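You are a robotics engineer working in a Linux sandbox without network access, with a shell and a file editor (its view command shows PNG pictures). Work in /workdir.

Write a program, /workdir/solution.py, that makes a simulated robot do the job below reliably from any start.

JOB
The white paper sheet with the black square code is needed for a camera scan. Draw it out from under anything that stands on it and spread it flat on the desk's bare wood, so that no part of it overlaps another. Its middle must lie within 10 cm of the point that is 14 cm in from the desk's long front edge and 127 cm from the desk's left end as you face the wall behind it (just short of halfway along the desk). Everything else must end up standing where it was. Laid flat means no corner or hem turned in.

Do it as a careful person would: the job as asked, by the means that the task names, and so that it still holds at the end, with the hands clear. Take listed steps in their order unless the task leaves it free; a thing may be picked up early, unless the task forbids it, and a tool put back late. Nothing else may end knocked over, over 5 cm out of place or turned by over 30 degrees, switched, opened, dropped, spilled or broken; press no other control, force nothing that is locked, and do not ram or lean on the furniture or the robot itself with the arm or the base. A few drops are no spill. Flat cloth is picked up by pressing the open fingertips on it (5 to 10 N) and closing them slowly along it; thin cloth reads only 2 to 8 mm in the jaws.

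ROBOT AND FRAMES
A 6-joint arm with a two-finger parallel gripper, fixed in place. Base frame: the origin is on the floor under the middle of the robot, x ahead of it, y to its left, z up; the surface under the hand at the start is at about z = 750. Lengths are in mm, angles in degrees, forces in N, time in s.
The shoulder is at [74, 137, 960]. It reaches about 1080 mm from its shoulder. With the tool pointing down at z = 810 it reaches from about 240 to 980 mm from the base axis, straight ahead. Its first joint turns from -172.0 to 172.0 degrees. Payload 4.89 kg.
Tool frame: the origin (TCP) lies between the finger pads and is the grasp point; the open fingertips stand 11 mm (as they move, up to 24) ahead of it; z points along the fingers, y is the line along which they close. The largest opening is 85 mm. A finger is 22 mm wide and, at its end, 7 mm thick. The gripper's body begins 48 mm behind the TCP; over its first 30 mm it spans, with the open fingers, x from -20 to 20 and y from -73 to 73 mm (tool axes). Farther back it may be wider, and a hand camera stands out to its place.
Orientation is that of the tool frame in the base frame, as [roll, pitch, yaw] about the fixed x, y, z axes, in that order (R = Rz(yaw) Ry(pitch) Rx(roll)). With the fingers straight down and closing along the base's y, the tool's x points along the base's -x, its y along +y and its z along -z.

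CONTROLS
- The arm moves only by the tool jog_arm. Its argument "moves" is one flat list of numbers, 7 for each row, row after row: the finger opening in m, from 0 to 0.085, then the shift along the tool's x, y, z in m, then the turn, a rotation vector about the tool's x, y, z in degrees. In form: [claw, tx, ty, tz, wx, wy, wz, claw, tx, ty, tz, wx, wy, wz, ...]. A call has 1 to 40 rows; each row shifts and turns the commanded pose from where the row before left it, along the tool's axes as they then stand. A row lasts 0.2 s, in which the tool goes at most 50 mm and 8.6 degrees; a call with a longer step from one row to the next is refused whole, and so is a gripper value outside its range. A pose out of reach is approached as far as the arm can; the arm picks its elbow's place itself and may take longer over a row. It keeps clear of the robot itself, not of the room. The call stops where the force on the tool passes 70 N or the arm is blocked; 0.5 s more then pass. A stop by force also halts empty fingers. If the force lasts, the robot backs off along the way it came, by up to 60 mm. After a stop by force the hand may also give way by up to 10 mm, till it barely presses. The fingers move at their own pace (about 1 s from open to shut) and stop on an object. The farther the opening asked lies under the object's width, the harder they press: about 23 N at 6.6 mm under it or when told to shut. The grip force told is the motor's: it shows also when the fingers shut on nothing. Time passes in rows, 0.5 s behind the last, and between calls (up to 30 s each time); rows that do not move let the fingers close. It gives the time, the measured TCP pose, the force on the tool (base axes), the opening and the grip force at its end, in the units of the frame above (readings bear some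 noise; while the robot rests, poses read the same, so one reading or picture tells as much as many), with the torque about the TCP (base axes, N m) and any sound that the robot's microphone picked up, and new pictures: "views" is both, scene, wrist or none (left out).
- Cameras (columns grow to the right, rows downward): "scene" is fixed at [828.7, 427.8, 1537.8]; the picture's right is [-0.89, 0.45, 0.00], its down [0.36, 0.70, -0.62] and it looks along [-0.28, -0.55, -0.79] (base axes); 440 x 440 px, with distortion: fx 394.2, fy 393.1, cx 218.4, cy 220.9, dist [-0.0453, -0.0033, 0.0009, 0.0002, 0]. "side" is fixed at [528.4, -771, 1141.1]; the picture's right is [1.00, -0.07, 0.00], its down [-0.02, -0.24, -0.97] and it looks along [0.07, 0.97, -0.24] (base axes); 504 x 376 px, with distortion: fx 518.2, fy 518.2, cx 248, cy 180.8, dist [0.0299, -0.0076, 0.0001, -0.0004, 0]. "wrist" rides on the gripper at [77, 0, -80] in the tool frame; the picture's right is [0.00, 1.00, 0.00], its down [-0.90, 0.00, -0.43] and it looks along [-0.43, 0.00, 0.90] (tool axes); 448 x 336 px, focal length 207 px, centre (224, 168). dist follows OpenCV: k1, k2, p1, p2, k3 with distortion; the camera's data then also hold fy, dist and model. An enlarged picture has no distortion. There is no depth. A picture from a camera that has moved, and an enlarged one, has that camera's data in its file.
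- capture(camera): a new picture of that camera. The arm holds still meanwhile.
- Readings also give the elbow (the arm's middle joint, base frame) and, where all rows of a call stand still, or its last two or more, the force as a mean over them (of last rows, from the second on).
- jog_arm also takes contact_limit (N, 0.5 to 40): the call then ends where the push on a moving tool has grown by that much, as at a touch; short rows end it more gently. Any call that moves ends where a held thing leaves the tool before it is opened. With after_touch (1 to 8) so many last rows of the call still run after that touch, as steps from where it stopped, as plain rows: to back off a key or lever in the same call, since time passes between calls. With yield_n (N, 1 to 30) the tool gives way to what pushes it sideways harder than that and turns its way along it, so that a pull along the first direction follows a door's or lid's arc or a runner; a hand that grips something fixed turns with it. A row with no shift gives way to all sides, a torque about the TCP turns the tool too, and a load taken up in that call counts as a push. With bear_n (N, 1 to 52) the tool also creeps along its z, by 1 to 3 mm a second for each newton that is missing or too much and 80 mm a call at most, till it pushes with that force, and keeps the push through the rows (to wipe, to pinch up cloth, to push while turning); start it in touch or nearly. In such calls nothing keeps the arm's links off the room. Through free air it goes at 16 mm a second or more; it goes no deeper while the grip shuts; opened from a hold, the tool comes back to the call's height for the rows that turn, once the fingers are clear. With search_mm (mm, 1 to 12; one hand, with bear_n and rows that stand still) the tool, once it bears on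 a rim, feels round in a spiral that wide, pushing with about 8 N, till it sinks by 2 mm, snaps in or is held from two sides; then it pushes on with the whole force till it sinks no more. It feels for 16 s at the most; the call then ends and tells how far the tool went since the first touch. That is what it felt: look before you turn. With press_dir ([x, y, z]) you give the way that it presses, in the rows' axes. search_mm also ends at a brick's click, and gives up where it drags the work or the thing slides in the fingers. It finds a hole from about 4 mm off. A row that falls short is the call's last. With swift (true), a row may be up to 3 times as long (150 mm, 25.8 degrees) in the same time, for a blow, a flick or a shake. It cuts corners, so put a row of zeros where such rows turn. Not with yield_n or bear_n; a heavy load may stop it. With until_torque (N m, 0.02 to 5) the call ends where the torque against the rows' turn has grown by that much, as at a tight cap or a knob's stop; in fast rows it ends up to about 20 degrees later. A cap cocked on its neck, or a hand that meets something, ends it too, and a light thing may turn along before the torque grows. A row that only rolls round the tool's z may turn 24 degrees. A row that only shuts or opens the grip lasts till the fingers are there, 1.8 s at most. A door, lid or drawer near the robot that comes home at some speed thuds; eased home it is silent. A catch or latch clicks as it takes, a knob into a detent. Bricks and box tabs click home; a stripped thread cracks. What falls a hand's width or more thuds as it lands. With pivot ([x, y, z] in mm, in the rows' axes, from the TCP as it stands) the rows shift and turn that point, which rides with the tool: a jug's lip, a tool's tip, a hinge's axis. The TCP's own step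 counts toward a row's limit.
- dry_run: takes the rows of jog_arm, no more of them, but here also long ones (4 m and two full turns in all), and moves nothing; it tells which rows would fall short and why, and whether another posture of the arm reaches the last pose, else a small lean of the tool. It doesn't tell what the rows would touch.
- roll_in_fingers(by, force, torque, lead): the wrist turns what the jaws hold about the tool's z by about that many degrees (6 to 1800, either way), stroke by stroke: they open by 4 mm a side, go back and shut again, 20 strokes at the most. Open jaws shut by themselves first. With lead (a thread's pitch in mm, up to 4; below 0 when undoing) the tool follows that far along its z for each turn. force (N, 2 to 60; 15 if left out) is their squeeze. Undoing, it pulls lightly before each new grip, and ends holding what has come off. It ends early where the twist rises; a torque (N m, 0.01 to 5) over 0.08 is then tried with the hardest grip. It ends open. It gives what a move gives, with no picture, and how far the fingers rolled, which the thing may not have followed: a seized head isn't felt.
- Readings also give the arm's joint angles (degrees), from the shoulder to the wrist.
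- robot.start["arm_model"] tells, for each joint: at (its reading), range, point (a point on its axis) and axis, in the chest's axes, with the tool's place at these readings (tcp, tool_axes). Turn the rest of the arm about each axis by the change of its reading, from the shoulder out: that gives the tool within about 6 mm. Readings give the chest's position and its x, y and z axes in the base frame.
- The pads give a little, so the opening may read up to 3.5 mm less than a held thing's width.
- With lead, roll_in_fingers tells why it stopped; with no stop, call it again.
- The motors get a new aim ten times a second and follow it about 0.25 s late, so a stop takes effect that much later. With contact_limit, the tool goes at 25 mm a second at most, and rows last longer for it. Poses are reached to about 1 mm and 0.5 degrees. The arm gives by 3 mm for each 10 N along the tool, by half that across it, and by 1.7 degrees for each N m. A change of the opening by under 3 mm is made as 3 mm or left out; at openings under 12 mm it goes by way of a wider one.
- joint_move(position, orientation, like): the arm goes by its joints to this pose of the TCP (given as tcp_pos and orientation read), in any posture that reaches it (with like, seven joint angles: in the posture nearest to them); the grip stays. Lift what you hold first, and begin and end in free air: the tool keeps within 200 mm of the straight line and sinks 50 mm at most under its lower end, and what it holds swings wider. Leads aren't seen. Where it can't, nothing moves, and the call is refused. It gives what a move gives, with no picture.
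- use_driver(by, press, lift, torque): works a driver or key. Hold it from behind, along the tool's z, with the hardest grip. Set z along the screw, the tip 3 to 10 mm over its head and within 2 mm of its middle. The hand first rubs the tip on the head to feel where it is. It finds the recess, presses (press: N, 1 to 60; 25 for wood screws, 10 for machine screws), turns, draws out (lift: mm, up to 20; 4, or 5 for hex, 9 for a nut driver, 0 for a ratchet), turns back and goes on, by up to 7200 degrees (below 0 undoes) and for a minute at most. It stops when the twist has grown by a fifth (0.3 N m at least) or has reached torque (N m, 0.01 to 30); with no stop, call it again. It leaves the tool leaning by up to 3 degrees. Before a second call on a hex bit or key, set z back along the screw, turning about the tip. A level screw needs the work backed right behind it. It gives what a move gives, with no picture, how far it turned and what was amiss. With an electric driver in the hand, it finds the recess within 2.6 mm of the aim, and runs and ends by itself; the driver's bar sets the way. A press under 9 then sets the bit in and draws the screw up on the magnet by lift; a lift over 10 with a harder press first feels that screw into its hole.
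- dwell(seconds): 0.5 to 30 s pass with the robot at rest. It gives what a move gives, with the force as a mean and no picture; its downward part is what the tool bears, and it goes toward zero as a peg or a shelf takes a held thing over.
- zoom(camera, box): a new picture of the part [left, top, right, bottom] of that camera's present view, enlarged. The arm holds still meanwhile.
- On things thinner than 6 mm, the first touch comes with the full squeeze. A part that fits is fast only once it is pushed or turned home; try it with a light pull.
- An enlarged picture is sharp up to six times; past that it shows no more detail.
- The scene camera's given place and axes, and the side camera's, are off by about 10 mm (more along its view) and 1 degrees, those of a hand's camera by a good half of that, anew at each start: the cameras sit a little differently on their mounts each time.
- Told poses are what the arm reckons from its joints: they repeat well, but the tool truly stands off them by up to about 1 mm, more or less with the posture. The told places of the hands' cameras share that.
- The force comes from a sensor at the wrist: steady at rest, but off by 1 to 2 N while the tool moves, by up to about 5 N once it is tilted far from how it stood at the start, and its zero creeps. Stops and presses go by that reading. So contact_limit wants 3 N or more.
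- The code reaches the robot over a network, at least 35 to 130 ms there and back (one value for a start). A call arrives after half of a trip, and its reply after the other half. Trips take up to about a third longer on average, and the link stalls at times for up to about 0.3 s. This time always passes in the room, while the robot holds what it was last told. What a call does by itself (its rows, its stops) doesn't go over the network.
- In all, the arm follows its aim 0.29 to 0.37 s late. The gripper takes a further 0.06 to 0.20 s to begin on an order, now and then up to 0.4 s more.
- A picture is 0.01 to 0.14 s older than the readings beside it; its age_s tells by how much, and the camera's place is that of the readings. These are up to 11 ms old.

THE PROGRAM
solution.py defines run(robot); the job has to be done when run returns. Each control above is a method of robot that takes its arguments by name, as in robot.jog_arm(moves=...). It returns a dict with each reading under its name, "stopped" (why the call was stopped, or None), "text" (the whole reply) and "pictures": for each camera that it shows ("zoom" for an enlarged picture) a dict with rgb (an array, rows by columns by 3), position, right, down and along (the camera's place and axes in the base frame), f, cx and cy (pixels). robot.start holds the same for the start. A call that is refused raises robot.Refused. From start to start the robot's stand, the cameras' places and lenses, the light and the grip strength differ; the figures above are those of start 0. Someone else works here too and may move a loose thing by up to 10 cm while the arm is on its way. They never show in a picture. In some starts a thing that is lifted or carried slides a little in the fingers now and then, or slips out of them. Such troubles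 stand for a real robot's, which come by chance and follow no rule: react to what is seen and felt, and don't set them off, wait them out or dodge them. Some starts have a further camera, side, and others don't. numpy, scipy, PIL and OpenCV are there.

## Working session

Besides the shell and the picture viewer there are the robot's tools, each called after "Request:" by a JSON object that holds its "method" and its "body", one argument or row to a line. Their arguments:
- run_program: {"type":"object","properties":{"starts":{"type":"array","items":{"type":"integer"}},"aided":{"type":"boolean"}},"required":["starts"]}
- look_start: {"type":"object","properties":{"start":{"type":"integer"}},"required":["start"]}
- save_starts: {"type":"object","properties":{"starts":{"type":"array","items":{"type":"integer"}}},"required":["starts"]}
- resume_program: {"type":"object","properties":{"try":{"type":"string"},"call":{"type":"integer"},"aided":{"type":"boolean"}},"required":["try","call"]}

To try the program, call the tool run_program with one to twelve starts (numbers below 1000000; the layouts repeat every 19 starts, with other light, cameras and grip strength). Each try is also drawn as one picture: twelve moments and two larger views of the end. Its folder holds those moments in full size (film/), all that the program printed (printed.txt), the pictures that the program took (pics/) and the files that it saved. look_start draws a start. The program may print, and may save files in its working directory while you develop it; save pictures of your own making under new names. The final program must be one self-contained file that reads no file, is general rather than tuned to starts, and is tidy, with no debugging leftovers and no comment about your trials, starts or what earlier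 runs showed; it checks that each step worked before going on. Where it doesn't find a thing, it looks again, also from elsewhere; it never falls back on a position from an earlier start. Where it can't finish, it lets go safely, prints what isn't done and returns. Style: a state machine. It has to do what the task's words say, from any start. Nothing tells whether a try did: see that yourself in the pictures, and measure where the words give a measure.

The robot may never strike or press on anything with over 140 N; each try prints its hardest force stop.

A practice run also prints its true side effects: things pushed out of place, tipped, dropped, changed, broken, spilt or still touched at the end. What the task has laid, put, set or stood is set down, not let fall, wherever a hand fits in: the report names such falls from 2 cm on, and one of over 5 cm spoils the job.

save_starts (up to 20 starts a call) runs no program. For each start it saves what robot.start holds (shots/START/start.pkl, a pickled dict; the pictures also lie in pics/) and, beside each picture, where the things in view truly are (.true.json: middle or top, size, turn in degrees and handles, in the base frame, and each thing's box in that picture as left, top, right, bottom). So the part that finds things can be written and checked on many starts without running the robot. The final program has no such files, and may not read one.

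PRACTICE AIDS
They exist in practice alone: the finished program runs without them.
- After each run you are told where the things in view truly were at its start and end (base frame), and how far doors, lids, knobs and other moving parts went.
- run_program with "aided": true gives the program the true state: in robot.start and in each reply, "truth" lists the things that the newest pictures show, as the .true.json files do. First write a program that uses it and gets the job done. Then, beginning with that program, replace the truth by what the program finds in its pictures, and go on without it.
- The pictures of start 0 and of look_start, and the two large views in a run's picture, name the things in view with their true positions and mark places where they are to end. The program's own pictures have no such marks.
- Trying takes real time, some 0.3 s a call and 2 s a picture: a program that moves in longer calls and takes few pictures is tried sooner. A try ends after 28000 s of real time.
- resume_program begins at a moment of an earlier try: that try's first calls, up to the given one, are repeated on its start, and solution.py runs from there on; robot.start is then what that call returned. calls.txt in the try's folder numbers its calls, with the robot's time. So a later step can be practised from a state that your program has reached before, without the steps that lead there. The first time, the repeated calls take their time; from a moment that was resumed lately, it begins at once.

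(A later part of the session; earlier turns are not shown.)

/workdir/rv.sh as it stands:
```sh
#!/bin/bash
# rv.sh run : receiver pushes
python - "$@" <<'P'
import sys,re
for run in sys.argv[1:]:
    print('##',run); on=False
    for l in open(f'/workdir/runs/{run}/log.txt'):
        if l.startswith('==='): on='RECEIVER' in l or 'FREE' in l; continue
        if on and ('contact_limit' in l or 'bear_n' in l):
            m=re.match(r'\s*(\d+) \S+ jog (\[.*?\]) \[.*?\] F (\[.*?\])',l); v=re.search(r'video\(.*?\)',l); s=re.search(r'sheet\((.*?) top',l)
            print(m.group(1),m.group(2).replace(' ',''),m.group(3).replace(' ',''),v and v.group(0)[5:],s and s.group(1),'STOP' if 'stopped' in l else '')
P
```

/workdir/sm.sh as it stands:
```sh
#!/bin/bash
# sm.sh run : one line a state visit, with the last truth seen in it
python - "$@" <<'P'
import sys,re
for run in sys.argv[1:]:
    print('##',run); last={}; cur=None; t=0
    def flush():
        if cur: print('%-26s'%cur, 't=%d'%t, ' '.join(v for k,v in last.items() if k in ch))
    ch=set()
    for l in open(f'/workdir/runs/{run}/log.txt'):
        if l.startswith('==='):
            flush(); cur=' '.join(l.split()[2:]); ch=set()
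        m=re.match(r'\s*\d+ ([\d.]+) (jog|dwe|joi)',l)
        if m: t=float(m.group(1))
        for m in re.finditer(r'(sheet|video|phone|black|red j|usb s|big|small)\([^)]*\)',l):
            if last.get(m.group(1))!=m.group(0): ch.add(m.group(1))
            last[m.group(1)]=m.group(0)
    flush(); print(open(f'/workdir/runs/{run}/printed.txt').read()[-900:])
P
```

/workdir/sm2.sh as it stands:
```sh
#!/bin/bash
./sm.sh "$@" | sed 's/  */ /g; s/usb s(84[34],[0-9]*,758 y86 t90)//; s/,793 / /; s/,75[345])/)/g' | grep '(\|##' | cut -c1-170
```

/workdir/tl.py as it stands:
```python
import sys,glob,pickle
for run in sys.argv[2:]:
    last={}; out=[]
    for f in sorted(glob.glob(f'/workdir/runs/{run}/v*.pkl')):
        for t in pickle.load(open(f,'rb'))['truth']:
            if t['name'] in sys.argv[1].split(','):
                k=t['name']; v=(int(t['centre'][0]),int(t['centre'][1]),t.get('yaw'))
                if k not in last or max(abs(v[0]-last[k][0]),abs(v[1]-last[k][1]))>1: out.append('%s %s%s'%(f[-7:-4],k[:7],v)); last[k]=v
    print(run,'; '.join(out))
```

Request:
{"method": "run_program", "body": {
  "starts": [0,3,5,7,11,13],
  "aided": true
}}

```text
start 0: the program ran to its end; ended at 467 s after 265 calls; force stops 0; side effects: none; picture: runs/045_start0/film.png
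truly, at the start (base frame, mm): marker sheet middle [917.0, 63.0, 753.0], its own corners [[877.0, 240.0, 753.0], [763.0, -34.0, 753.0], [957.0, -115.0, 753.0], [1071.0, 159.0, 754.0]], 100% lying open; desk front strip top [600.0, -320.0, 750.0], turned -90.0 degrees; lock nut middle [857.0, -106.0, 877.0], turned -90.0 degrees; aisle side propeller middle [851.0, -90.0, 870.0], turned -90.0 degrees; aisle side small motor middle [857.0, -106.0, 857.0], turned to 0.0 degrees (shut 0.0, open 360.0); propeller nut middle [659.0, 397.0, 907.0], turned -90.0 degrees; aisle side heavy motor middle [659.0, 397.0, 860.0], turned to -0.0 degrees (shut 0.0, open 360.0); phone middle [930.0, 24.0, 828.0], turned -93.0 degrees; inner whip aerial middle [962.0, 131.0, 875.0], turned to -0.0 degrees (shut 0.0, open 75.0); outer whip aerial middle [961.0, 207.0, 877.0], turned to -0.0 degrees (shut 0.0, open 75.0); video receiver middle [938.0, 172.0, 793.0], turned -89.0 degrees; usb stick middle [844.0, 294.0, 758.0], turned -4.0 degrees; phone stand middle [965.0, 22.0, 784.0], turned to 44.0 degrees (shut 0.0, open 44.0); propeller nut middle [1035.0, 64.0, 911.0], turned -90.0 degrees; inner heavy motor middle [1035.0, 64.0, 864.0], turned to -0.0 degrees (shut 0.0, open 360.0); cream flight battery middle [984.0, -91.0, 881.0], turned -90.0 degrees
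truly, at the end (base frame, mm): marker sheet middle [612.0, -27.0, 750.0], its own corners [[508.0, 122.0, 750.0], [507.0, -175.0, 750.0], [717.0, -176.0, 750.0], [718.0, 121.0, 750.0]], 100% lying open; lock nut middle [856.0, -106.0, 877.0], turned -90.0 degrees; aisle side propeller middle [850.0, -90.0, 870.0], turned -90.0 degrees; aisle side small motor middle [856.0, -106.0, 857.0], turned to 0.0 degrees (shut 0.0, open 360.0); phone middle [941.0, 32.0, 828.0], turned -93.0 degrees; inner whip aerial middle [965.0, 136.0, 874.0], turned to -0.2 degrees (shut 0.0, open 75.0); receiver power button middle [942.0, 117.0, 825.0], slid to -0.0 (shut 0.0, open 1.0); receiver search button middle [938.0, 117.0, 811.0], slid to -0.0 (shut 0.0, open 1.0); receiver band button middle [933.0, 117.0, 798.0], slid to -0.0 (shut 0.0, open 1.0); receiver channel button middle [929.0, 117.0, 784.0], slid to -0.0 (shut 0.0, open 1.0); propeller nut middle [1034.0, 64.0, 911.0], turned -90.0 degrees; outer whip aerial middle [966.0, 213.0, 877.0], turned to -0.2 degrees (shut 0.0, open 75.0); receiver record button middle [925.0, 117.0, 770.0], slid to -0.0 (shut 0.0, open 1.0); cream flight battery middle [984.0, -91.0, 881.0], turned -90.0 degrees; phone stand middle [976.0, 30.0, 784.0], turned to 44.0 degrees (shut 0.0, open 44.0); inner heavy motor middle [1034.0, 64.0, 864.0], turned to 0.0 degrees (shut 0.0, open 360.0)
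truly, parts that move: aisle side small motor turns from 0 (shut) to 360 (open) degrees: 0 at the start, 0 to 0 on the way, 0 at the end; aisle side heavy motor turns from 0 (shut) to 360 (open) degrees: -0 at the start, -0 to -0 on the way, 0 at the end; inner whip aerial turns from 0 (shut) to 75 (open) degrees: -0 at the start, -0.2 to -0 on the way, -0.2 at the end; outer whip aerial turns from 0 (shut) to 75 (open) degrees: -0 at the start, -0.2 to -0 on the way, -0.2 at the end; phone stand turns from 0 (shut) to 44 (open) degrees: 44 at the start, 43.5 to 44 on the way, 44 at the end; inner heavy motor turns from 0 (shut) to 360 (open) degrees: -0 at the start, -0 to -0 on the way, 0 at the end; battery strap turns from 0 (shut) to 150 (open) degrees: -0 at the start, -0 to -0 on the way, -0 at the end; outer small motor turns from 0 (shut) to 360 (open) degrees: -0 at the start, -0 to -0 on the way, -0 at the end
Done: the sheet lies flat in its place and the other things are back where they were.

start 3: the program ran to its end; ended at 556 s after 310 calls; force stops 0; side effects: none; picture: runs/045_start3/film.png
truly, at the start (base frame, mm): marker sheet middle [917.0, 63.0, 753.0], its own corners [[877.0, 240.0, 753.0], [763.0, -34.0, 753.0], [957.0, -115.0, 753.0], [1071.0, 159.0, 754.0]], 100% lying open; desk front strip top [600.0, -320.0, 750.0], turned -90.0 degrees; aisle side propeller middle [851.0, -90.0, 870.0], turned -90.0 degrees; aisle side small motor middle [857.0, -106.0, 857.0], turned to 0.0 degrees (shut 0.0, open 360.0)
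truly, at the end (base frame, mm): marker sheet middle [613.0, -31.0, 750.0], its own corners [[508.0, 118.0, 750.0], [508.0, -179.0, 750.0], [718.0, -179.0, 750.0], [718.0, 118.0, 750.0]], 100% lying open; desk front strip top [600.0, -320.0, 750.0], turned -90.0 degrees; lock nut middle [856.0, -106.0, 877.0], turned -90.0 degrees; aisle side propeller middle [850.0, -90.0, 870.0], turned -90.0 degrees; aisle side small motor middle [856.0, -106.0, 857.0], turned to -0.0 degrees (shut 0.0, open 360.0); phone middle [938.0, 33.0, 828.0], turned -93.0 degrees; inner whip aerial middle [971.0, 119.0, 874.0], turned to -0.4 degrees (shut 0.0, open 75.0); receiver power button middle [950.0, 98.0, 825.0], slid to -0.0 (shut 0.0, open 1.0); receiver search button middle [945.0, 98.0, 811.0], slid to -0.0 (shut 0.0, open 1.0); receiver band button middle [941.0, 98.0, 798.0], slid to -0.0 (shut 0.0, open 1.0); outer whip aerial middle [969.0, 195.0, 877.0], turned to -0.4 degrees (shut 0.0, open 75.0); receiver channel button middle [937.0, 98.0, 784.0], slid to -0.0 (shut 0.0, open 1.0); propeller nut middle [1034.0, 64.0, 911.0], turned -90.0 degrees; receiver record button middle [933.0, 97.0, 770.0], slid to -0.0 (shut 0.0, open 1.0); cream flight battery middle [984.0, -91.0, 881.0], turned -90.0 degrees; video receiver middle [947.0, 160.0, 793.0], turned -88.0 degrees
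truly, parts that move: aisle side small motor turns from 0 (shut) to 360 (open) degrees: 0 at the start, 0 to 0 on the way, -0 at the end; battery strap turns from 0 (shut) to 150 (open) degrees: -0 at the start, -0 to -0 on the way, -0 at the end; phone stand turns from 0 (shut) to 44 (open) degrees: 44 at the start, 43.5 to 44 on the way, 44 at the end; inner whip aerial turns from 0 (shut) to 75 (open) degrees: -0 at the start, -0.4 to -0 on the way, -0.4 at the end; outer small motor turns from 0 (shut) to 360 (open) degrees: -0 at the start, -0 to -0 on the way, 0 at the end; receiver power button slides from 0 (shut) to 1 (open) mm: -0 at the start, -0 to -0 on the way, -0 at the end; receiver search button slides from 0 (shut) to 1 (open) mm: -0 at the start, -0 to -0 on the way, -0 at the end; receiver band button slides from 0 (shut) to 1 (open) mm: -0 at the start, -0 to -0 on the way, -0 at the end
Done: the sheet lies flat in its place and the other things are back where they were.

start 5: the program ran to its end; ended at 464 s after 276 calls; force stops 0; side effects: none; picture: runs/045_start5/film.png
truly, at the start (base frame, mm): marker sheet middle [917.0, 13.0, 753.0], its own corners [[877.0, 190.0, 753.0], [763.0, -84.0, 753.0], [957.0, -165.0, 753.0], [1071.0, 109.0, 754.0]], 100% lying open; desk front strip top [600.0, -370.0, 750.0], turned -90.0 degrees
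truly, at the end (base frame, mm): marker sheet middle [615.0, -83.0, 750.0], its own corners [[511.0, 66.0, 750.0], [509.0, -231.0, 750.0], [719.0, -232.0, 750.0], [721.0, 65.0, 750.0]], 100% lying open; desk front strip top [600.0, -370.0, 750.0], turned -90.0 degrees; lock nut middle [856.0, -156.0, 877.0], turned -90.0 degrees; aisle side propeller middle [850.0, -140.0, 870.0], turned -90.0 degrees; aisle side small motor middle [856.0, -156.0, 857.0], turned to 0.0 degrees (shut 0.0, open 360.0); phone middle [935.0, -17.0, 828.0], turned -93.0 degrees; inner whip aerial middle [971.0, 88.0, 874.0], turned to -0.3 degrees (shut 0.0, open 75.0); receiver power button middle [951.0, 66.0, 825.0], slid to -0.0 (shut 0.0, open 1.0); receiver search button middle [947.0, 65.0, 811.0], slid to -0.0 (shut 0.0, open 1.0); receiver band button middle [943.0, 65.0, 798.0], slid to -0.0 (shut 0.0, open 1.0); propeller nut middle [1034.0, 14.0, 911.0], turned -90.0 degrees; receiver channel button middle [938.0, 64.0, 784.0], slid to -0.0 (shut 0.0, open 1.0); outer whip aerial middle [965.0, 164.0, 877.0], turned to -0.3 degrees (shut 0.0, open 75.0); receiver record button middle [934.0, 64.0, 770.0], slid to -0.0 (shut 0.0, open 1.0); phone stand middle [971.0, -19.0, 785.0], turned to 44.0 degrees (shut 0.0, open 44.0); cream flight battery middle [984.0, -141.0, 881.0], turned -90.0 degrees
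truly, parts that move: aisle side small motor turns from 0 (shut) to 360 (open) degrees: 0 at the start, 0 to 0 on the way, 0 at the end; battery strap turns from 0 (shut) to 150 (open) degrees: -0 at the start, -0 to -0 on the way, -0 at the end; phone stand turns from 0 (shut) to 44 (open) degrees: 44 at the start, 43.8 to 44 on the way, 44 at the end; inner whip aerial turns from 0 (shut) to 75 (open) degrees: -0 at the start, -0.3 to -0 on the way, -0.3 at the end; outer small motor turns from 0 (shut) to 360 (open) degrees: -0 at the start, -0 to -0 on the way, 0 at the end; receiver power button slides from 0 (shut) to 1 (open) mm: -0 at the start, -0 to -0 on the way, -0 at the end; receiver search button slides from 0 (shut) to 1 (open) mm: -0 at the start, -0 to -0 on the way, -0 at the end; receiver band button slides from 0 (shut) to 1 (open) mm: -0 at the start, -0 to -0 on the way, -0 at the end
The phone has slipped; taking a new hold.
The phone has slipped; taking a new hold.
Done: the sheet lies flat in its place and the other things are back where they were.

start 7: the program ran to its end; ended at 511 s after 299 calls; force stops 0; side effects: none; picture: runs/045_start7/film.png
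truly, at the start (base frame, mm): marker sheet middle [917.0, -37.0, 753.0], its own corners [[877.0, 140.0, 753.0], [763.0, -134.0, 753.0], [957.0, -215.0, 753.0], [1071.0, 59.0, 754.0]], 100% lying open; desk front strip top [600.0, -420.0, 750.0], turned -90.0 degrees; propeller nut middle [659.0, 297.0, 907.0], turned -90.0 degrees; aisle side heavy motor middle [659.0, 297.0, 860.0], turned to -0.0 degrees (shut 0.0, open 360.0); usb stick middle [844.0, 194.0, 758.0], turned -4.0 degrees; outer whip aerial middle [961.0, 107.0, 877.0], turned to -0.0 degrees (shut 0.0, open 75.0)
truly, at the end (base frame, mm): marker sheet middle [611.0, -130.0, 750.0], its own corners [[506.0, 19.0, 750.0], [506.0, -278.0, 750.0], [716.0, -278.0, 750.0], [716.0, 19.0, 750.0]], 100% lying open; desk front strip top [600.0, -420.0, 750.0], turned -90.0 degrees; lock nut middle [856.0, -206.0, 877.0], turned -90.0 degrees; aisle side propeller middle [850.0, -190.0, 870.0], turned -90.0 degrees; aisle side small motor middle [856.0, -206.0, 857.0], turned to 0.0 degrees (shut 0.0, open 360.0); phone middle [934.0, -66.0, 828.0], turned -93.0 degrees; inner whip aerial middle [967.0, 29.0, 874.0], turned to -0.3 degrees (shut 0.0, open 75.0); receiver power button middle [944.0, 9.0, 825.0], slid to -0.0 (shut 0.0, open 1.0); receiver search button middle [940.0, 10.0, 811.0], slid to -0.0 (shut 0.0, open 1.0); receiver band button middle [936.0, 10.0, 798.0], slid to -0.0 (shut 0.0, open 1.0); receiver channel button middle [931.0, 10.0, 784.0], slid to -0.0 (shut 0.0, open 1.0); propeller nut middle [1034.0, -36.0, 911.0], turned -90.0 degrees; outer whip aerial middle [968.0, 106.0, 877.0], turned to -0.3 degrees (shut 0.0, open 75.0); receiver record button middle [927.0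, 10.0, 770.0], slid to -0.0 (shut 0.0, open 1.0); phone stand middle [970.0, -68.0, 785.0], turned to 44.0 degrees (shut 0.0, open 44.0); cream flight battery middle [984.0, -191.0, 881.0], turned -90.0 degrees
truly, parts that move: aisle side heavy motor turns from 0 (shut) to 360 (open) degrees: -0 at the start, -0 to -0 on the way, -0 at the end; outer whip aerial turns from 0 (shut) to 75 (open) degrees: -0 at the start, -0.3 to -0 on the way, -0.3 at the end; aisle side small motor turns from 0 (shut) to 360 (open) degrees: 0 at the start, 0 to 0 on the way, 0 at the end; battery strap turns from 0 (shut) to 150 (open) degrees: -0 at the start, -0 to -0 on the way, -0 at the end; outer small motor turns from 0 (shut) to 360 (open) degrees: -0 at the start, -0 to -0 on the way, -0 at the end; phone stand turns from 0 (shut) to 44 (open) degrees: 44 at the start, 43.7 to 44 on the way, 44 at the end; inner whip aerial turns from 0 (shut) to 75 (open) degrees: -0 at the start, -0.3 to -0 on the way, -0.3 at the end; receiver power button slides from 0 (shut) to 1 (open) mm: -0 at the start, -0 to -0 on the way, -0 at the end
The phone has slipped; taking a new hold.
The phone has slipped; taking a new hold.
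The phone has slipped; taking a new hold.
Done: the sheet lies flat in its place and the other things are back where they were.

start 11: the program ran to its end; ended at 538 s after 299 calls; force stops 0; side effects: none; picture: runs/045_start11/film.png
truly, at the start (base frame, mm): marker sheet middle [917.0, 13.0, 753.0], its own corners [[877.0, 190.0, 753.0], [763.0, -84.0, 753.0], [957.0, -165.0, 753.0], [1071.0, 109.0, 754.0]], 100% lying open; desk front strip top [600.0, -370.0, 750.0], turned -90.0 degrees; propeller nut middle [659.0, 347.0, 907.0], turned -90.0 degrees; aisle side heavy motor middle [659.0, 347.0, 860.0], turned to -0.0 degrees (shut 0.0, open 360.0); usb stick middle [844.0, 244.0, 758.0], turned -4.0 degrees; outer whip aerial middle [961.0, 157.0, 877.0], turned to -0.0 degrees (shut 0.0, open 75.0); heavy drone middle [1020.0, 375.0, 952.0], turned -90.0 degrees
truly, at the end (base frame, mm): marker sheet middle [611.0, -76.0, 750.0], its own corners [[502.0, 69.0, 750.0], [510.0, -228.0, 750.0], [720.0, -222.0, 750.0], [712.0, 75.0, 750.0]], 100% lying open; desk front strip top [600.0, -370.0, 750.0], turned -90.0 degrees; lock nut middle [856.0, -156.0, 877.0], turned -90.0 degrees; aisle side propeller middle [850.0, -140.0, 870.0], turned -90.0 degrees; aisle side small motor middle [856.0, -156.0, 857.0], turned to -0.0 degrees (shut 0.0, open 360.0); phone middle [939.0, -17.0, 828.0], turned -93.0 degrees; inner whip aerial middle [968.0, 78.0, 874.0], turned to -0.3 degrees (shut 0.0, open 75.0); receiver power button middle [946.0, 57.0, 825.0], slid to -0.0 (shut 0.0, open 1.0); receiver search button middle [942.0, 57.0, 811.0], slid to -0.0 (shut 0.0, open 1.0); receiver band button middle [937.0, 57.0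, 798.0], slid to -0.0 (shut 0.0, open 1.0); receiver channel button middle [933.0, 57.0, 784.0], slid to -0.0 (shut 0.0, open 1.0); propeller nut middle [1034.0, 14.0, 911.0], turned -90.0 degrees; outer whip aerial middle [967.0, 154.0, 877.0], turned to -0.3 degrees (shut 0.0, open 75.0); receiver record button middle [929.0, 57.0, 770.0], slid to -0.0 (shut 0.0, open 1.0); cream flight battery middle [984.0, -141.0, 881.0], turned -90.0 degrees; phone stand middle [973.0, -19.0, 784.0], turned to 43.8 degrees (shut 0.0, open 44.0)
truly, parts that move: aisle side heavy motor turns from 0 (shut) to 360 (open) degrees: -0 at the start, -0 to -0 on the way, 0 at the end; outer whip aerial turns from 0 (shut) to 75 (open) degrees: -0 at the start, -0.3 to -0 on the way, -0.3 at the end; aisle side small motor turns from 0 (shut) to 360 (open) degrees: 0 at the start, 0 to 0 on the way, -0 at the end; battery strap turns from 0 (shut) to 150 (open) degrees: -0 at the start, -0 to -0 on the way, -0 at the end; phone stand turns from 0 (shut) to 44 (open) degrees: 44 at the start, 43.7 to 44 on the way, 43.8 at the end; inner whip aerial turns from 0 (shut) to 75 (open) degrees: -0 at the start, -0.3 to -0 on the way, -0.3 at the end; receiver power button slides from 0 (shut) to 1 (open) mm: -0 at the start, -0 to -0 on the way, -0 at the end; receiver search button slides from 0 (shut) to 1 (open) mm: -0 at the start, -0 to -0 on the way, -0 at the end
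The phone has slipped; taking a new hold.
The phone has slipped; taking a new hold.
Done: the sheet lies flat in its place and the other things are back where they were.

start 13: the program ran to its end; ended at 447 s after 266 calls; force stops 0; side effects: none; picture: runs/045_start13/film.png
truly, at the start (base frame, mm): marker sheet middle [917.0, -37.0, 753.0], its own corners [[877.0, 140.0, 753.0], [763.0, -134.0, 753.0], [957.0, -215.0, 753.0], [1071.0, 59.0, 754.0]], 100% lying open; desk front strip top [600.0, -420.0, 750.0], turned -90.0 degrees
truly, at the end (base frame, mm): marker sheet middle [614.0, -130.0, 750.0], its own corners [[509.0, 19.0, 750.0], [510.0, -278.0, 750.0], [720.0, -278.0, 750.0], [719.0, 19.0, 750.0]], 100% lying open; desk front strip top [600.0, -420.0, 750.0], turned -90.0 degrees; lock nut middle [856.0, -206.0, 877.0], turned -90.0 degrees; aisle side propeller middle [850.0, -190.0, 870.0], turned -90.0 degrees; aisle side small motor middle [856.0, -206.0, 857.0], turned to -0.0 degrees (shut 0.0, open 360.0); phone middle [938.0, -68.0, 828.0], turned -94.0 degrees; inner whip aerial middle [969.0, 30.0, 874.0], turned to -0.3 degrees (shut 0.0, open 75.0); receiver power button middle [948.0, 9.0, 825.0], slid to -0.0 (shut 0.0, open 1.0); receiver search button middle [944.0, 8.0, 811.0], slid to -0.0 (shut 0.0, open 1.0); receiver band button middle [940.0, 8.0, 798.0], slid to -0.0 (shut 0.0, open 1.0); receiver channel button middle [935.0, 8.0, 784.0], slid to -0.0 (shut 0.0, open 1.0); propeller nut middle [1034.0, -36.0, 911.0], turned -90.0 degrees; outer whip aerial middle [966.0, 106.0, 877.0], turned to -0.3 degrees (shut 0.0, open 75.0); receiver record button middle [931.0, 8.0, 770.0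], slid to -0.0 (shut 0.0, open 1.0); cream flight battery middle [984.0, -191.0, 881.0], turned -90.0 degrees; phone stand middle [972.0, -70.0, 784.0], turned to 43.6 degrees (shut 0.0, open 44.0)
truly, parts that move: aisle side small motor turns from 0 (shut) to 360 (open) degrees: 0 at the start, 0 to 0 on the way, -0 at the end; battery strap turns from 0 (shut) to 150 (open) degrees: -0 at the start, -0 to -0 on the way, -0 at the end; inner whip aerial turns from 0 (shut) to 75 (open) degrees: -0 at the start, -0.3 to -0 on the way, -0.3 at the end; phone stand turns from 0 (shut) to 44 (open) degrees: 44 at the start, 43.6 to 44 on the way, 43.6 at the end; outer small motor turns from 0 (shut) to 360 (open) degrees: -0 at the start, -0 to -0 on the way, 0 at the end; receiver power button slides from 0 (shut) to 1 (open) mm: -0 at the start, -0 to -0 on the way, -0 at the end; receiver search button slides from 0 (shut) to 1 (open) mm: -0 at the start, -0 to -0 on the way, -0 at the end; receiver band button slides from 0 (shut) to 1 (open) mm: -0 at the start, -0 to -0 on the way, -0 at the end
Done: the sheet lies flat in its place and the other things are back where they were.
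```

```bash
cd /workdir; ./sm2.sh 045_start3 045_start7 045_start11 045_start13 | cut -c1-150; python tl.py "usb stick" 045_start{0,3,5,7,11,13}; ./rv.sh 045_start3 045_start13 | cut -c1-140
```

```text
## 045_start3
0 FIND_SHEET t=1 sheet(917,62,-22.6 top754 c0=753)
2 CALIBRATE t=23 small(857,-106) phone(930,24,828 y-3 t77) video(938,172 y1 t73)  big(1035,64)
27 PARK_PHONE t=105 phone(698,-276,826 y-3 t81) black(1006,76) red j(1017,74)
64 PARK_PHONE t=106 phone(703,-275,825 y-2 t77)
66 DRAW_SHEET t=139 sheet(818,72,-14.8 top753 c0=753) video(824,184 y8 t73)  big(1034,64) black(908,98) red j(919,97)
82 DRAW_SHEET t=154 sheet(784,70,-24.9 top754 c0=753) small(856,-106) video(810,178 y-2 t73) black(878,79) red j(889,76)
91 DRAW_SHEET t=156 sheet(783,70,-25.0 top754 c0=752)
93 FIND_WIRES t=158 black(877,79)
95 RETURN_WIRES t=221 sheet(784,70,-24.9 top754 c0=752) black(1006,75) red j(1009,73)
128 FREE_SHEET t=258 sheet(832,71,-23.4 top754 c0=753) video(940,185 y1 t76)
144 FREE_SHEET t=278 sheet(747,72,-26.7 top754 c0=750) video(880,179 y-31 t73)
155 FREE_SHEET t=304 sheet(776,86,-29.4 top754 c0=753) video(943,175 y3 t73)
168 FREE_SHEET t=323 sheet(731,88,-33.7 top754 c0=750) video(911,174 y-14 t73)
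179 FREE_SHEET t=347 sheet(765,94,-40.4 top754 c0=753) video(943,170 y4 t73)
191 FREE_SHEET t=365 sheet(722,99,-42.7 top754 c0=751) video(916,172 y-18 t73)
202 FREE_SHEET t=390 sheet(761,100,-48.6 top754 c0=753) video(945,164 y3 t73)
214 FREE_SHEET t=408 sheet(718,108,-49.8 top754 c0=753) video(919,168 y-19 t73)
225 FREE_SHEET t=434 sheet(717,108,-49.8 top754 c0=753) video(947,160 y2 t73) black(1007,75)
245 LAY_SHEET t=468 sheet(614,-30,0.2 top750 c0=750)
255 LAY_SHEET t=471 sheet(613,-30,0.0 top750 c0=750)
259 RETURN_PHONE t=537 phone(933,33,829 y-3 t81)
296 RETURN_PHONE t=538 phone(938,33,828 y-3 t78)
## 045_start7
0 FIND_SHEET t=1 sheet(917,-38,-22.6 top754 c0=753)
2 CALIBRATE t=23 small(857,-206) phone(930,-76,828 y-3 t77) video(938,72 y1 t73) big(1035,-36)
27 PARK_PHONE t=106 phone(700,-376,826 y-3 t81) black(1006,-24) red j(1017,-26) 
64 PARK_PHONE t=107 phone(705,-375,825 y-3 t77)
66 DRAW_SHEET t=141 sheet(822,-28,-13.8 top754 c0=754) video(827,84 y9 t73) big(1034,-36) black(912,0) red j(924,-1) 
82 DRAW_SHEET t=156 sheet(785,-32,-24.5 top754 c0=752) small(856,-206) video(810,77 y-1 t73) black(879,-21) red j(890,-24)
91 DRAW_SHEET t=158 sheet(784,-32,-24.8 top754 c0=752)
93 FIND_WIRES t=160 black(878,-22)
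95 RETURN_WIRES t=224 sheet(784,-32,-24.7 top754 c0=752) black(1006,-25) red j(1008,-27)
128 FREE_SHEET t=261 sheet(789,-32,-23.8 top754 c0=752) video(940,86 y1 t79)
144 FREE_SHEET t=279 sheet(747,-28,-24.5 top754 c0=750) video(912,87 y-21 t79)
155 FREE_SHEET t=300 sheet(769,-22,-33.0 top754 c0=753) video(943,77 y-1 t73)
167 FREE_SHEET t=319 sheet(724,-18,-35.7 top754 c0=750) video(916,81 y-22 t73)
178 FREE_SHEET t=344 sheet(724,-18,-36.0 top754 c0=750) video(944,71 y-1 t73)
198 LAY_SHEET t=375 sheet(611,-130,0.0 top750 c0=750)
212 RETURN_PHONE t=426 phone(712,-134,826 y-3 t81)
239 RETURN_PHONE t=449 sheet(611,-130,0.0 top750 c0=750) phone(718,-134,826 y-3 t81)
256 RETURN_PHONE t=493 phone(932,-66,829 y-3 t80)
285 RETURN_PHONE t=494 phone(934,-66,828 y-3 t78)
## 045_start11
0 FIND_SHEET t=2 sheet(917,12,-22.6 top754 c0=753)
2 CALIBRATE t=25 small(857,-156) phone(930,-26,828 y-3 t77) video(938,122 y1 t73) big(1035,14)
27 PARK_PHONE t=110 phone(701,-330,826 y-3 t81) black(1006,26) red j(1017,24) 
64 PARK_PHONE t=111 phone(706,-330,825 y-3 t77)
66 DRAW_SHEET t=146 sheet(818,24,-15.2 top753 c0=753) video(825,136 y8 t73) big(1034,14) black(910,49) red j(921,49) 
82 DRAW_SHEET t=161 sheet(784,21,-24.5 top754 c0=752) small(856,-156) video(809,130 y-1 t73) black(879,30) red j(890,28)
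91 DRAW_SHEET t=163 sheet(784,20,-24.5 top754 c0=752)
95 RETURN_WIRES t=232 sheet(785,20,-24.4 top754 c0=752) video(810,130 y-1 t73) black(1009,27) red j(1011,24)
126 RETURN_WIRES t=235 red j(1012,24)
128 FREE_SHEET t=272 sheet(806,22,-23.7 top754 c0=753) video(941,135 y1 t77)
144 FREE_SHEET t=292 sheet(750,27,-24.3 top754 c0=750) video(906,139 y-28 t76)
155 FREE_SHEET t=315 sheet(770,32,-31.6 top754 c0=753) video(942,125 y-1 t73)
167 FREE_SHEET t=334 sheet(725,37,-36.0 top754 c0=750) video(915,128 y-21 t73)
178 FREE_SHEET t=360 sheet(724,37,-36.3 top754 c0=750) video(944,119 y1 t73)
198 LAY_SHEET t=393 sheet(614,-84,-0.2 top750 c0=750)
208 LAY_SHEET t=397 sheet(614,-84,0.0 top750 c0=750)
212 RETURN_PHONE t=440 sheet(611,-76,1.5 top750 c0=750) phone(707,-251,826 y-3 t81)
235 RETURN_PHONE t=465 phone(717,-252,826 y-3 t81)
252 RETURN_PHONE t=519 phone(934,-17,829 y-3 t81)
285 RETURN_PHONE t=520 phone(939,-17,828 y-3 t77)
## 045_start13
0 FIND_SHEET t=1 sheet(917,-38,-22.6 top754 c0=753)
2 CALIBRATE t=22 small(857,-206) phone(930,-76,828 y-3 t77) video(938,72 y1 t73)  big(1035,-36)
27 PARK_PHONE t=102 phone(701,-375,826 y-3 t81) video(939,72 y1 t73) black(1006,-24) red j(1017,-26)
64 PARK_PHONE t=103 phone(706,-374,825 y-3 t77)
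66 DRAW_SHEET t=135 sheet(818,-27,-15.4 top753 c0=753) video(826,84 y8 t73)  big(1034,-36) black(909,-3) red j(920,-4)
82 DRAW_SHEET t=149 sheet(784,-31,-24.4 top754 c0=753) small(856,-206) video(809,78 y-1 t73) black(878,-21) red j(889,-24)
91 DRAW_SHEET t=151 sheet(784,-31,-24.7 top754 c0=752) black(877,-21)
93 FIND_WIRES t=154 red j(888,-24)
97 RETURN_WIRES t=216 sheet(784,-31,-24.6 top754 c0=752) video(810,78 y-1 t73) black(1008,-24) red j(1010,-25)
130 FREE_SHEET t=253 sheet(811,-31,-22.6 top754 c0=753) video(942,87 y1 t74) red j(1011,-25)
147 FREE_SHEET t=271 sheet(756,-27,-23.0 top754 c0=750) video(909,89 y-26 t73) red j(1010,-25)
158 FREE_SHEET t=292 sheet(774,-22,-29.4 top754 c0=752) video(942,76 y1 t73) red j(1011,-25)
170 FREE_SHEET t=309 sheet(728,-19,-33.8 top754 c0=750) video(914,79 y-19 t73)
181 FREE_SHEET t=334 sheet(728,-18,-34.1 top754 c0=750) video(945,70 y3 t73)
201 LAY_SHEET t=364 sheet(615,-130,0.0 top750 c0=750)
211 LAY_SHEET t=367 sheet(614,-130,0.2 top750 c0=750)
215 RETURN_PHONE t=429 phone(932,-68,829 y-4 t81)
252 RETURN_PHONE t=430 phone(938,-68,828 y-4 t77)
045_start0 050 usb sti(844, 294, -4.0)
045_start3 013 usb sti(844, 294, -4.0)
045_start5 067 usb sti(844, 244, -4.0)
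045_start7 050 usb sti(844, 194, -4.0)
045_start11 050 usb sti(844, 244, -4.0)
045_start13 013 usb sti(844, 194, -4.0)
## 045_start3
135 [758.0,178.0,778.0] [-0.3,0.3,1.8] (810,178,793 y-2 t73) 784,70,-24.9 
136 [778.8,177.7,778.6] [-0.9,0.4,0.8] (811,178,793 y-2 t73) 784,70,-25.0 
137 [799.0,175.7,778.1] [-0.9,0.9,1.1] (832,178,793 y2 t73) 787,70,-24.5 
138 [821.6,175.1,777.9] [-1.2,0.5,1.0] (854,179,793 y4 t73) 790,69,-24.4 
139 [844.7,177.1,778.5] [-1.4,0.3,1.6] (876,182,793 y5 t74) 813,70,-22.6 
140 [865.0,179.0,778.6] [-2.1,0.7,0.9] (896,183,793 y5 t76) 826,71,-23.2 
141 [887.6,181.3,778.7] [-1.1,0.9,0.8] (919,185,793 y4 t76) 832,71,-23.2 
142 [908.6,183.0,778.8] [-1.3,0.4,0.9] (940,185,793 y1 t76) 832,71,-23.4 
151 [751.9,98.7,774.9] [-0.1,-0.2,1.3] (940,185,793 y1 t76) 832,71,-23.4 STOP
152 [752.0,98.7,774.8] [-3.1,-0.2,11.2] (940,185,793 y1 t76) 832,71,-23.4 
153 [668.5,105.0,774.9] [4.3,-0.4,10.5] (880,179,793 y-31 t73) 747,72,-26.7 
162 [841.8,201.3,803.8] [-0.3,-0.2,0.8] (880,179,793 y-31 t73) 747,73,-26.8 
163 [858.5,190.1,801.9] [-0.8,0.6,0.5] (881,179,793 y-31 t73) 747,73,-26.8 
164 [876.2,170.6,803.5] [-1.1,1.4,1.0] (904,166,793 y2 t73) 747,73,-26.7 
165 [896.7,171.2,802.5] [-3.3,1.1,2.5] (925,168,793 y17 t73) 760,78,-28.8 
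166 [916.9,184.3,803.3] [-2.4,0.1,2.4] (943,175,793 y3 t73) 776,86,-29.4 
175 [750.2,109.1,774.9] [-0.5,0.1,1.4] (943,175,793 y3 t73) 776,86,-29.4 STOP
176 [750.3,109.1,774.8] [-3.4,0.0,11.5] (943,175,793 y3 t73) 776,86,-29.4 
177 [706.9,113.3,774.9] [3.7,-0.1,10.2] (911,174,793 y-14 t73) 731,88,-33.7 
186 [867.8,182.9,802.4] [0.0,0.2,1.5] (911,174,793 y-14 t73) 730,88,-34.3 
187 [886.1,178.4,802.3] [-0.6,0.6,0.8] (911,174,793 y-14 t73) 730,88,-34.3 
188 [903.1,164.5,803.6] [-2.2,1.9,2.3] (939,168,793 y7 t73) 762,93,-40.6 
189 [916.5,179.6,802.5] [-0.7,0.6,1.7] (943,170,793 y4 t73) 765,94,-40.4 
198 [746.4,108.9,774.9] [0.2,-0.4,1.1] (943,170,793 y4 t73) 765,94,-40.5 STOP
199 [746.5,108.9,774.8] [-2.6,-0.2,9.5] (943,170,793 y4 t73) 765,94,-40.4 
200 [703.1,114.8,774.6] [4.1,-0.2,10.4] (916,172,793 y-18 t73) 722,99,-42.7 
209 [873.1,184.6,802.7] [0.3,0.1,0.9] (916,172,793 y-18 t73) 721,99,-43.0 
210 [892.1,178.3,802.6] [-1.0,1.0,0.9] (916,172,793 y-18 t73) 721,99,-43.0 
211 [906.2,161.1,803.3] [-2.6,1.8,2.7] (944,164,793 y2 t73) 761,100,-48.6 
212 [916.6,177.4,801.8] [-0.3,0.7,1.2] (945,164,793 y3 t73) 761,100,-48.6 
221 [748.1,107.8,774.9] [-0.2,-0.3,0.7] (945,164,793 y3 t73) 762,100,-48.8 STOP
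222 [748.2,107.8,774.7] [-3.0,-0.3,11.3] (945,164,793 y3 t73) 762,100,-48.8 
223 [703.0,115.3,774.9] [3.9,-1.2,10.2] (919,168,793 y-19 t73) 718,108,-49.8 
232 [875.5,180.5,802.7] [0.0,0.3,0.9] (919,168,793 y-19 t73) 717,108,-49.8 
233 [894.4,173.5,803.3] [0.2,0.1,1.1] (919,168,793 y-19 t73) 717,108,-49.8 
234 [907.5,156.8,802.4] [-2.3,2.1,2.4] (947,160,793 y2 t73) 717,108,-49.8 
235 [917.0,171.7,803.3] [0.3,0.4,1.3] (947,160,793 y2 t73) 717,108,-49.8 
## 045_start13
137 [757.8,78.0,779.2] [3.1,1.6,-1.3] (810,78,793 y-1 t73) 784,-31,-24.6 
138 [777.0,77.2,777.0] [2.3,1.6,-1.1] (810,78,793 y-1 t73) 784,-31,-24.7 
139 [796.6,76.3,779.1] [2.1,1.9,-1.6] (829,79,793 y2 t73) 784,-31,-24.6 
140 [815.3,76.3,778.8] [2.7,1.6,-1.7] (848,80,793 y5 t73) 790,-32,-24.0 
141 [834.7,76.9,778.2] [1.5,2.3,-1.2] (867,81,793 y6 t73) 808,-32,-22.8 
142 [853.6,78.9,778.0] [1.8,2.1,-1.5] (886,83,793 y6 t74) 810,-32,-22.3 
143 [871.6,81.5,778.3] [1.5,1.6,-1.2] (904,85,793 y5 t74) 811,-32,-22.5 
144 [891.1,83.8,779.1] [2.0,2.2,-1.4] (923,87,793 y4 t74) 811,-31,-22.6 
145 [909.1,85.8,777.8] [0.8,1.8,-0.4] (942,87,793 y1 t74) 811,-31,-22.6 
154 [750.8,10.0,774.8] [0.5,-0.1,-0.2] (942,87,793 y1 t74) 811,-31,-22.6 STOP
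155 [751.1,9.9,774.7] [-3.5,0.3,12.2] (942,87,793 y1 t74) 811,-31,-22.6 
156 [695.2,15.0,774.7] [4.3,0.6,10.1] (909,89,793 y-26 t73) 756,-27,-23.0 
165 [868.0,108.0,803.1] [3.0,1.4,-1.5] (909,89,793 y-26 t73) 756,-27,-23.0 
166 [885.9,99.8,802.9] [2.4,0.7,-2.4] (909,89,793 y-26 t73) 756,-27,-23.0 
167 [900.2,86.0,802.7] [2.0,2.8,-0.2] (928,79,793 y-7 t73) 762,-26,-26.0 
168 [916.9,85.8,803.0] [1.4,2.4,0.0] (942,76,793 y1 t73) 774,-22,-29.4 
177 [750.4,9.5,774.8] [-0.5,0.0,-0.2] (942,76,793 y1 t73) 774,-22,-29.5 STOP
178 [750.7,9.5,774.7] [-3.3,0.8,10.3] (942,76,793 y1 t73) 774,-22,-29.2 
179 [706.8,15.2,774.7] [4.9,0.0,11.1] (914,79,793 y-19 t73) 728,-19,-33.8 
188 [870.8,93.1,802.0] [3.1,0.9,-1.8] (914,79,793 y-19 t73) 728,-18,-34.2 
189 [890.6,87.4,802.7] [2.9,1.1,-1.6] (914,79,793 y-19 t73) 728,-18,-34.2 
190 [905.1,70.1,803.1] [2.2,4.5,0.5] (944,71,793 y2 t73) 728,-18,-34.1 
191 [917.9,86.1,802.5] [3.7,2.0,-1.3] (945,70,793 y3 t73) 728,-18,-34.1 
```

```bash
cd /workdir && ./sm2.sh 041_start7 041_start5 041_start11 045_start0 045_start5 | grep "FREE\|##\|RECEIVER\|OPEN" | cut -c1-130; ./rv.sh 041_start5 041_start7 | cut -c1-120
```

```text
## 041_start7
145 FREE_SHEET t=278 sheet(834,-31,-23.3 top754 c0=754) video(939,82 y1 t77)
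161 FREE_SHEET t=298 sheet(745,-34,-27.6 top754 c0=750) video(865,69 y-22 t75)
172 FREE_SHEET t=324 sheet(775,-20,-29.5 top754 c0=751) video(943,77 y3 t73)
186 FREE_SHEET t=344 sheet(684,-21,-38.2 top754 c0=751) video(898,85 y-32 t73)
197 FREE_SHEET t=368 sheet(684,-21,-38.0 top754 c0=751) video(942,73 y0 t73)
## 041_start5
207 FREE_SHEET t=354 sheet(831,20,-23.5 top758 c0=753) video(939,132 y1 t80)
224 FREE_SHEET t=374 sheet(741,18,-26.7 top756 c0=750) video(865,123 y-37 t80)
235 FREE_SHEET t=401 sheet(741,19,-26.8 top762 c0=750) video(941,123 y4 t80)
249 FREE_SHEET t=405 video(934,122,792 y4 t90)
255 OPEN_STAND t=428 video(946,123 y4 t73)
## 041_start11
195 FREE_SHEET t=350 sheet(823,19,-24.2 top760 c0=756) video(940,132 y1 t79)
211 FREE_SHEET t=370 sheet(736,21,-24.8 top758 c0=754) video(876,133 y-42 t79)
222 FREE_SHEET t=398 sheet(736,21,-25.1 top759 c0=752) video(941,114 y1 t79)
241 OPEN_STAND t=422 video(945,114 y1 t73)
## 045_start0
128 FREE_SHEET t=263 sheet(837,74,-23.5 top754 c0=753) video(938,186 y1 t83)
144 FREE_SHEET t=283 sheet(747,70,-30.2 top754 c0=750) video(855,170 y-5 t90)
155 FREE_SHEET t=309 sheet(773,82,-32.3 top754 c0=753) video(938,185 y1 t82)
169 FREE_SHEET t=327 sheet(730,87,-32.8 top754 c0=750) video(907,189 y-20 t90)
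180 FREE_SHEET t=348 sheet(730,87,-32.9 top754 c0=750) video(942,178 y-1 t73)
## 045_start5
145 FREE_SHEET t=279 sheet(835,22,-23.2 top754 c0=753) video(941,136 y1 t77)
162 FREE_SHEET t=299 sheet(750,20,-28.8 top754 c0=750) video(876,122 y-27 t76)
173 FREE_SHEET t=325 sheet(750,20,-29.0 top754 c0=750) video(945,127 y5 t73)
## 041_start5
214 [756.6,127.7,777.6] [-1.2,0.2,-0.9] (808,128,793 y-2 t73) 782,19,-25.0 
215 [775.9,126.8,777.8] [-2.1,-0.1,-0.6] (809,128,793 y-2 t73) 782,19,-25.0 
216 [795.2,125.4,778.2] [-2.0,0.2,-1.2] (828,128,793 y0 t73) 782,19,-25.1 
217 [813.6,125.9,779.1] [-2.4,0.1,-0.9] (846,129,793 y2 t73) 792,20,-24.3 
218 [833.5,125.7,778.1] [-2.9,-0.2,-1.3] (866,129,793 y2 t73) 800,20,-24.2 
219 [852.6,126.6,777.5] [-2.7,0.0,-0.9] (883,130,793 y3 t78) 814,20,-23.7 
220 [870.5,127.6,778.5] [-2.7,-0.6,-0.8] (900,131,793 y3 t80) 831,20,-23.5 
221 [889.8,128.4,777.8] [-2.4,-0.5,-1.3] (920,132,793 y2 t80) 831,20,-23.5 
222 [909.2,129.4,778.4] [-2.0,-0.3,-1.4] (939,132,793 y1 t80) 831,20,-23.5 
231 [751.1,50.4,775.1] [-0.6,-0.4,0.6] (939,132,793 y1 t80) 831,20,-23.5 STOP
232 [751.1,50.4,775.0] [-1.1,0.4,10.2] (939,132,793 y1 t80) 831,20,-23.5 
233 [661.4,53.7,775.0] [3.4,-0.1,10.0] (865,123,793 y-37 t80) 741,18,-26.7 
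242 [823.7,154.3,778.0] [-1.4,-1.4,-1.3] (865,123,793 y-37 t80) 741,18,-26.7 
243 [839.1,142.4,777.5] [-0.5,-1.5,-1.5] (865,123,793 y-37 t80) 741,18,-26.7 
244 [851.4,116.8,778.5] [-1.8,-0.4,-1.5] (885,112,793 y-8 t80) 741,18,-26.7 
245 [872.7,109.3,777.7] [-2.5,-0.2,-0.7] (905,113,793 y16 t80) 741,18,-26.7 
246 [892.4,115.8,778.7] [-3.2,0.2,-0.4] (923,118,793 y19 t80) 741,19,-26.8 
247 [908.4,129.5,777.6] [-3.0,-1.5,-0.2] (941,123,793 y4 t80) 741,19,-26.8 
## 041_start7
152 [759.4,77.5,779.0] [-2.1,1.6,0.1] (812,78,793 y-2 t73) 784,-30,-25.5 
153 [779.2,76.6,779.0] [-3.1,1.1,-0.6] (812,78,793 y-2 t73) 784,-30,-25.5 
154 [800.8,75.4,779.5] [-3.5,1.7,-0.2] (833,78,793 y0 t73) 786,-30,-25.5 
155 [822.8,74.3,779.1] [-3.1,0.7,-0.1] (855,78,793 y3 t73) 799,-32,-24.1 
156 [843.9,75.0,778.7] [-3.7,1.1,0.6] (876,79,793 y3 t74) 811,-32,-23.5 
157 [865.2,76.8,778.9] [-3.4,0.1,0.2] (897,81,793 y3 t75) 831,-32,-22.7 
158 [887.7,77.9,778.5] [-4.0,0.4,0.1] (919,81,793 y3 t77) 834,-31,-23.3 
159 [907.7,79.3,778.7] [-2.5,1.4,0.7] (939,82,793 y1 t77) 834,-31,-23.3 
168 [752.3,-1.3,775.1] [0.1,0.7,0.5] (938,82,793 y1 t77) 834,-31,-23.3 STOP
169 [752.5,-1.3,774.9] [-2.9,0.9,10.8] (939,82,793 y1 t77) 834,-31,-23.3 
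170 [665.0,1.7,775.0] [4.6,0.7,9.8] (865,69,793 y-22 t75) 745,-34,-27.6 
179 [815.4,86.2,778.9] [-1.9,1.9,0.9] (865,69,793 y-22 t75) 745,-34,-27.7 
180 [834.2,79.8,779.3] [-2.6,1.3,1.3] (865,69,793 y-22 t75) 745,-34,-27.7 
181 [851.4,62.4,779.2] [-3.8,0.8,0.5] (884,63,793 y5 t74) 745,-34,-27.7 
182 [871.6,58.4,779.0] [-3.3,0.1,0.5] (903,66,793 y18 t74) 745,-34,-27.6 
183 [891.3,67.2,779.2] [-4.9,0.2,1.6] (923,73,793 y18 t74) 762,-26,-28.5 
184 [908.8,80.1,778.6] [-4.3,1.1,1.9] (943,77,793 y3 t73) 775,-20,-29.5 
193 [752.4,8.5,775.2] [0.0,0.4,0.1] (943,77,793 y3 t73) 775,-20,-29.5 STOP
194 [752.6,8.5,775.0] [-2.6,1.1,10.6] (943,77,793 y3 t73) 775,-20,-29.5 
195 [665.0,11.5,774.9] [4.2,-0.8,10.2] (898,85,793 y-32 t73) 684,-21,-38.2 
204 [853.3,111.8,778.7] [-1.9,0.8,0.6] (898,86,793 y-32 t73) 684,-21,-38.0 
205 [869.7,101.3,778.1] [-2.2,2.1,0.6] (898,85,793 y-32 t73) 684,-21,-38.0 
206 [887.1,77.4,779.6] [-3.7,1.8,1.5] (927,74,793 y-11 t73) 684,-21,-38.0 
207 [908.9,79.5,779.3] [-4.4,0.9,2.4] (942,73,793 y0 t73) 684,-21,-38.0 
```

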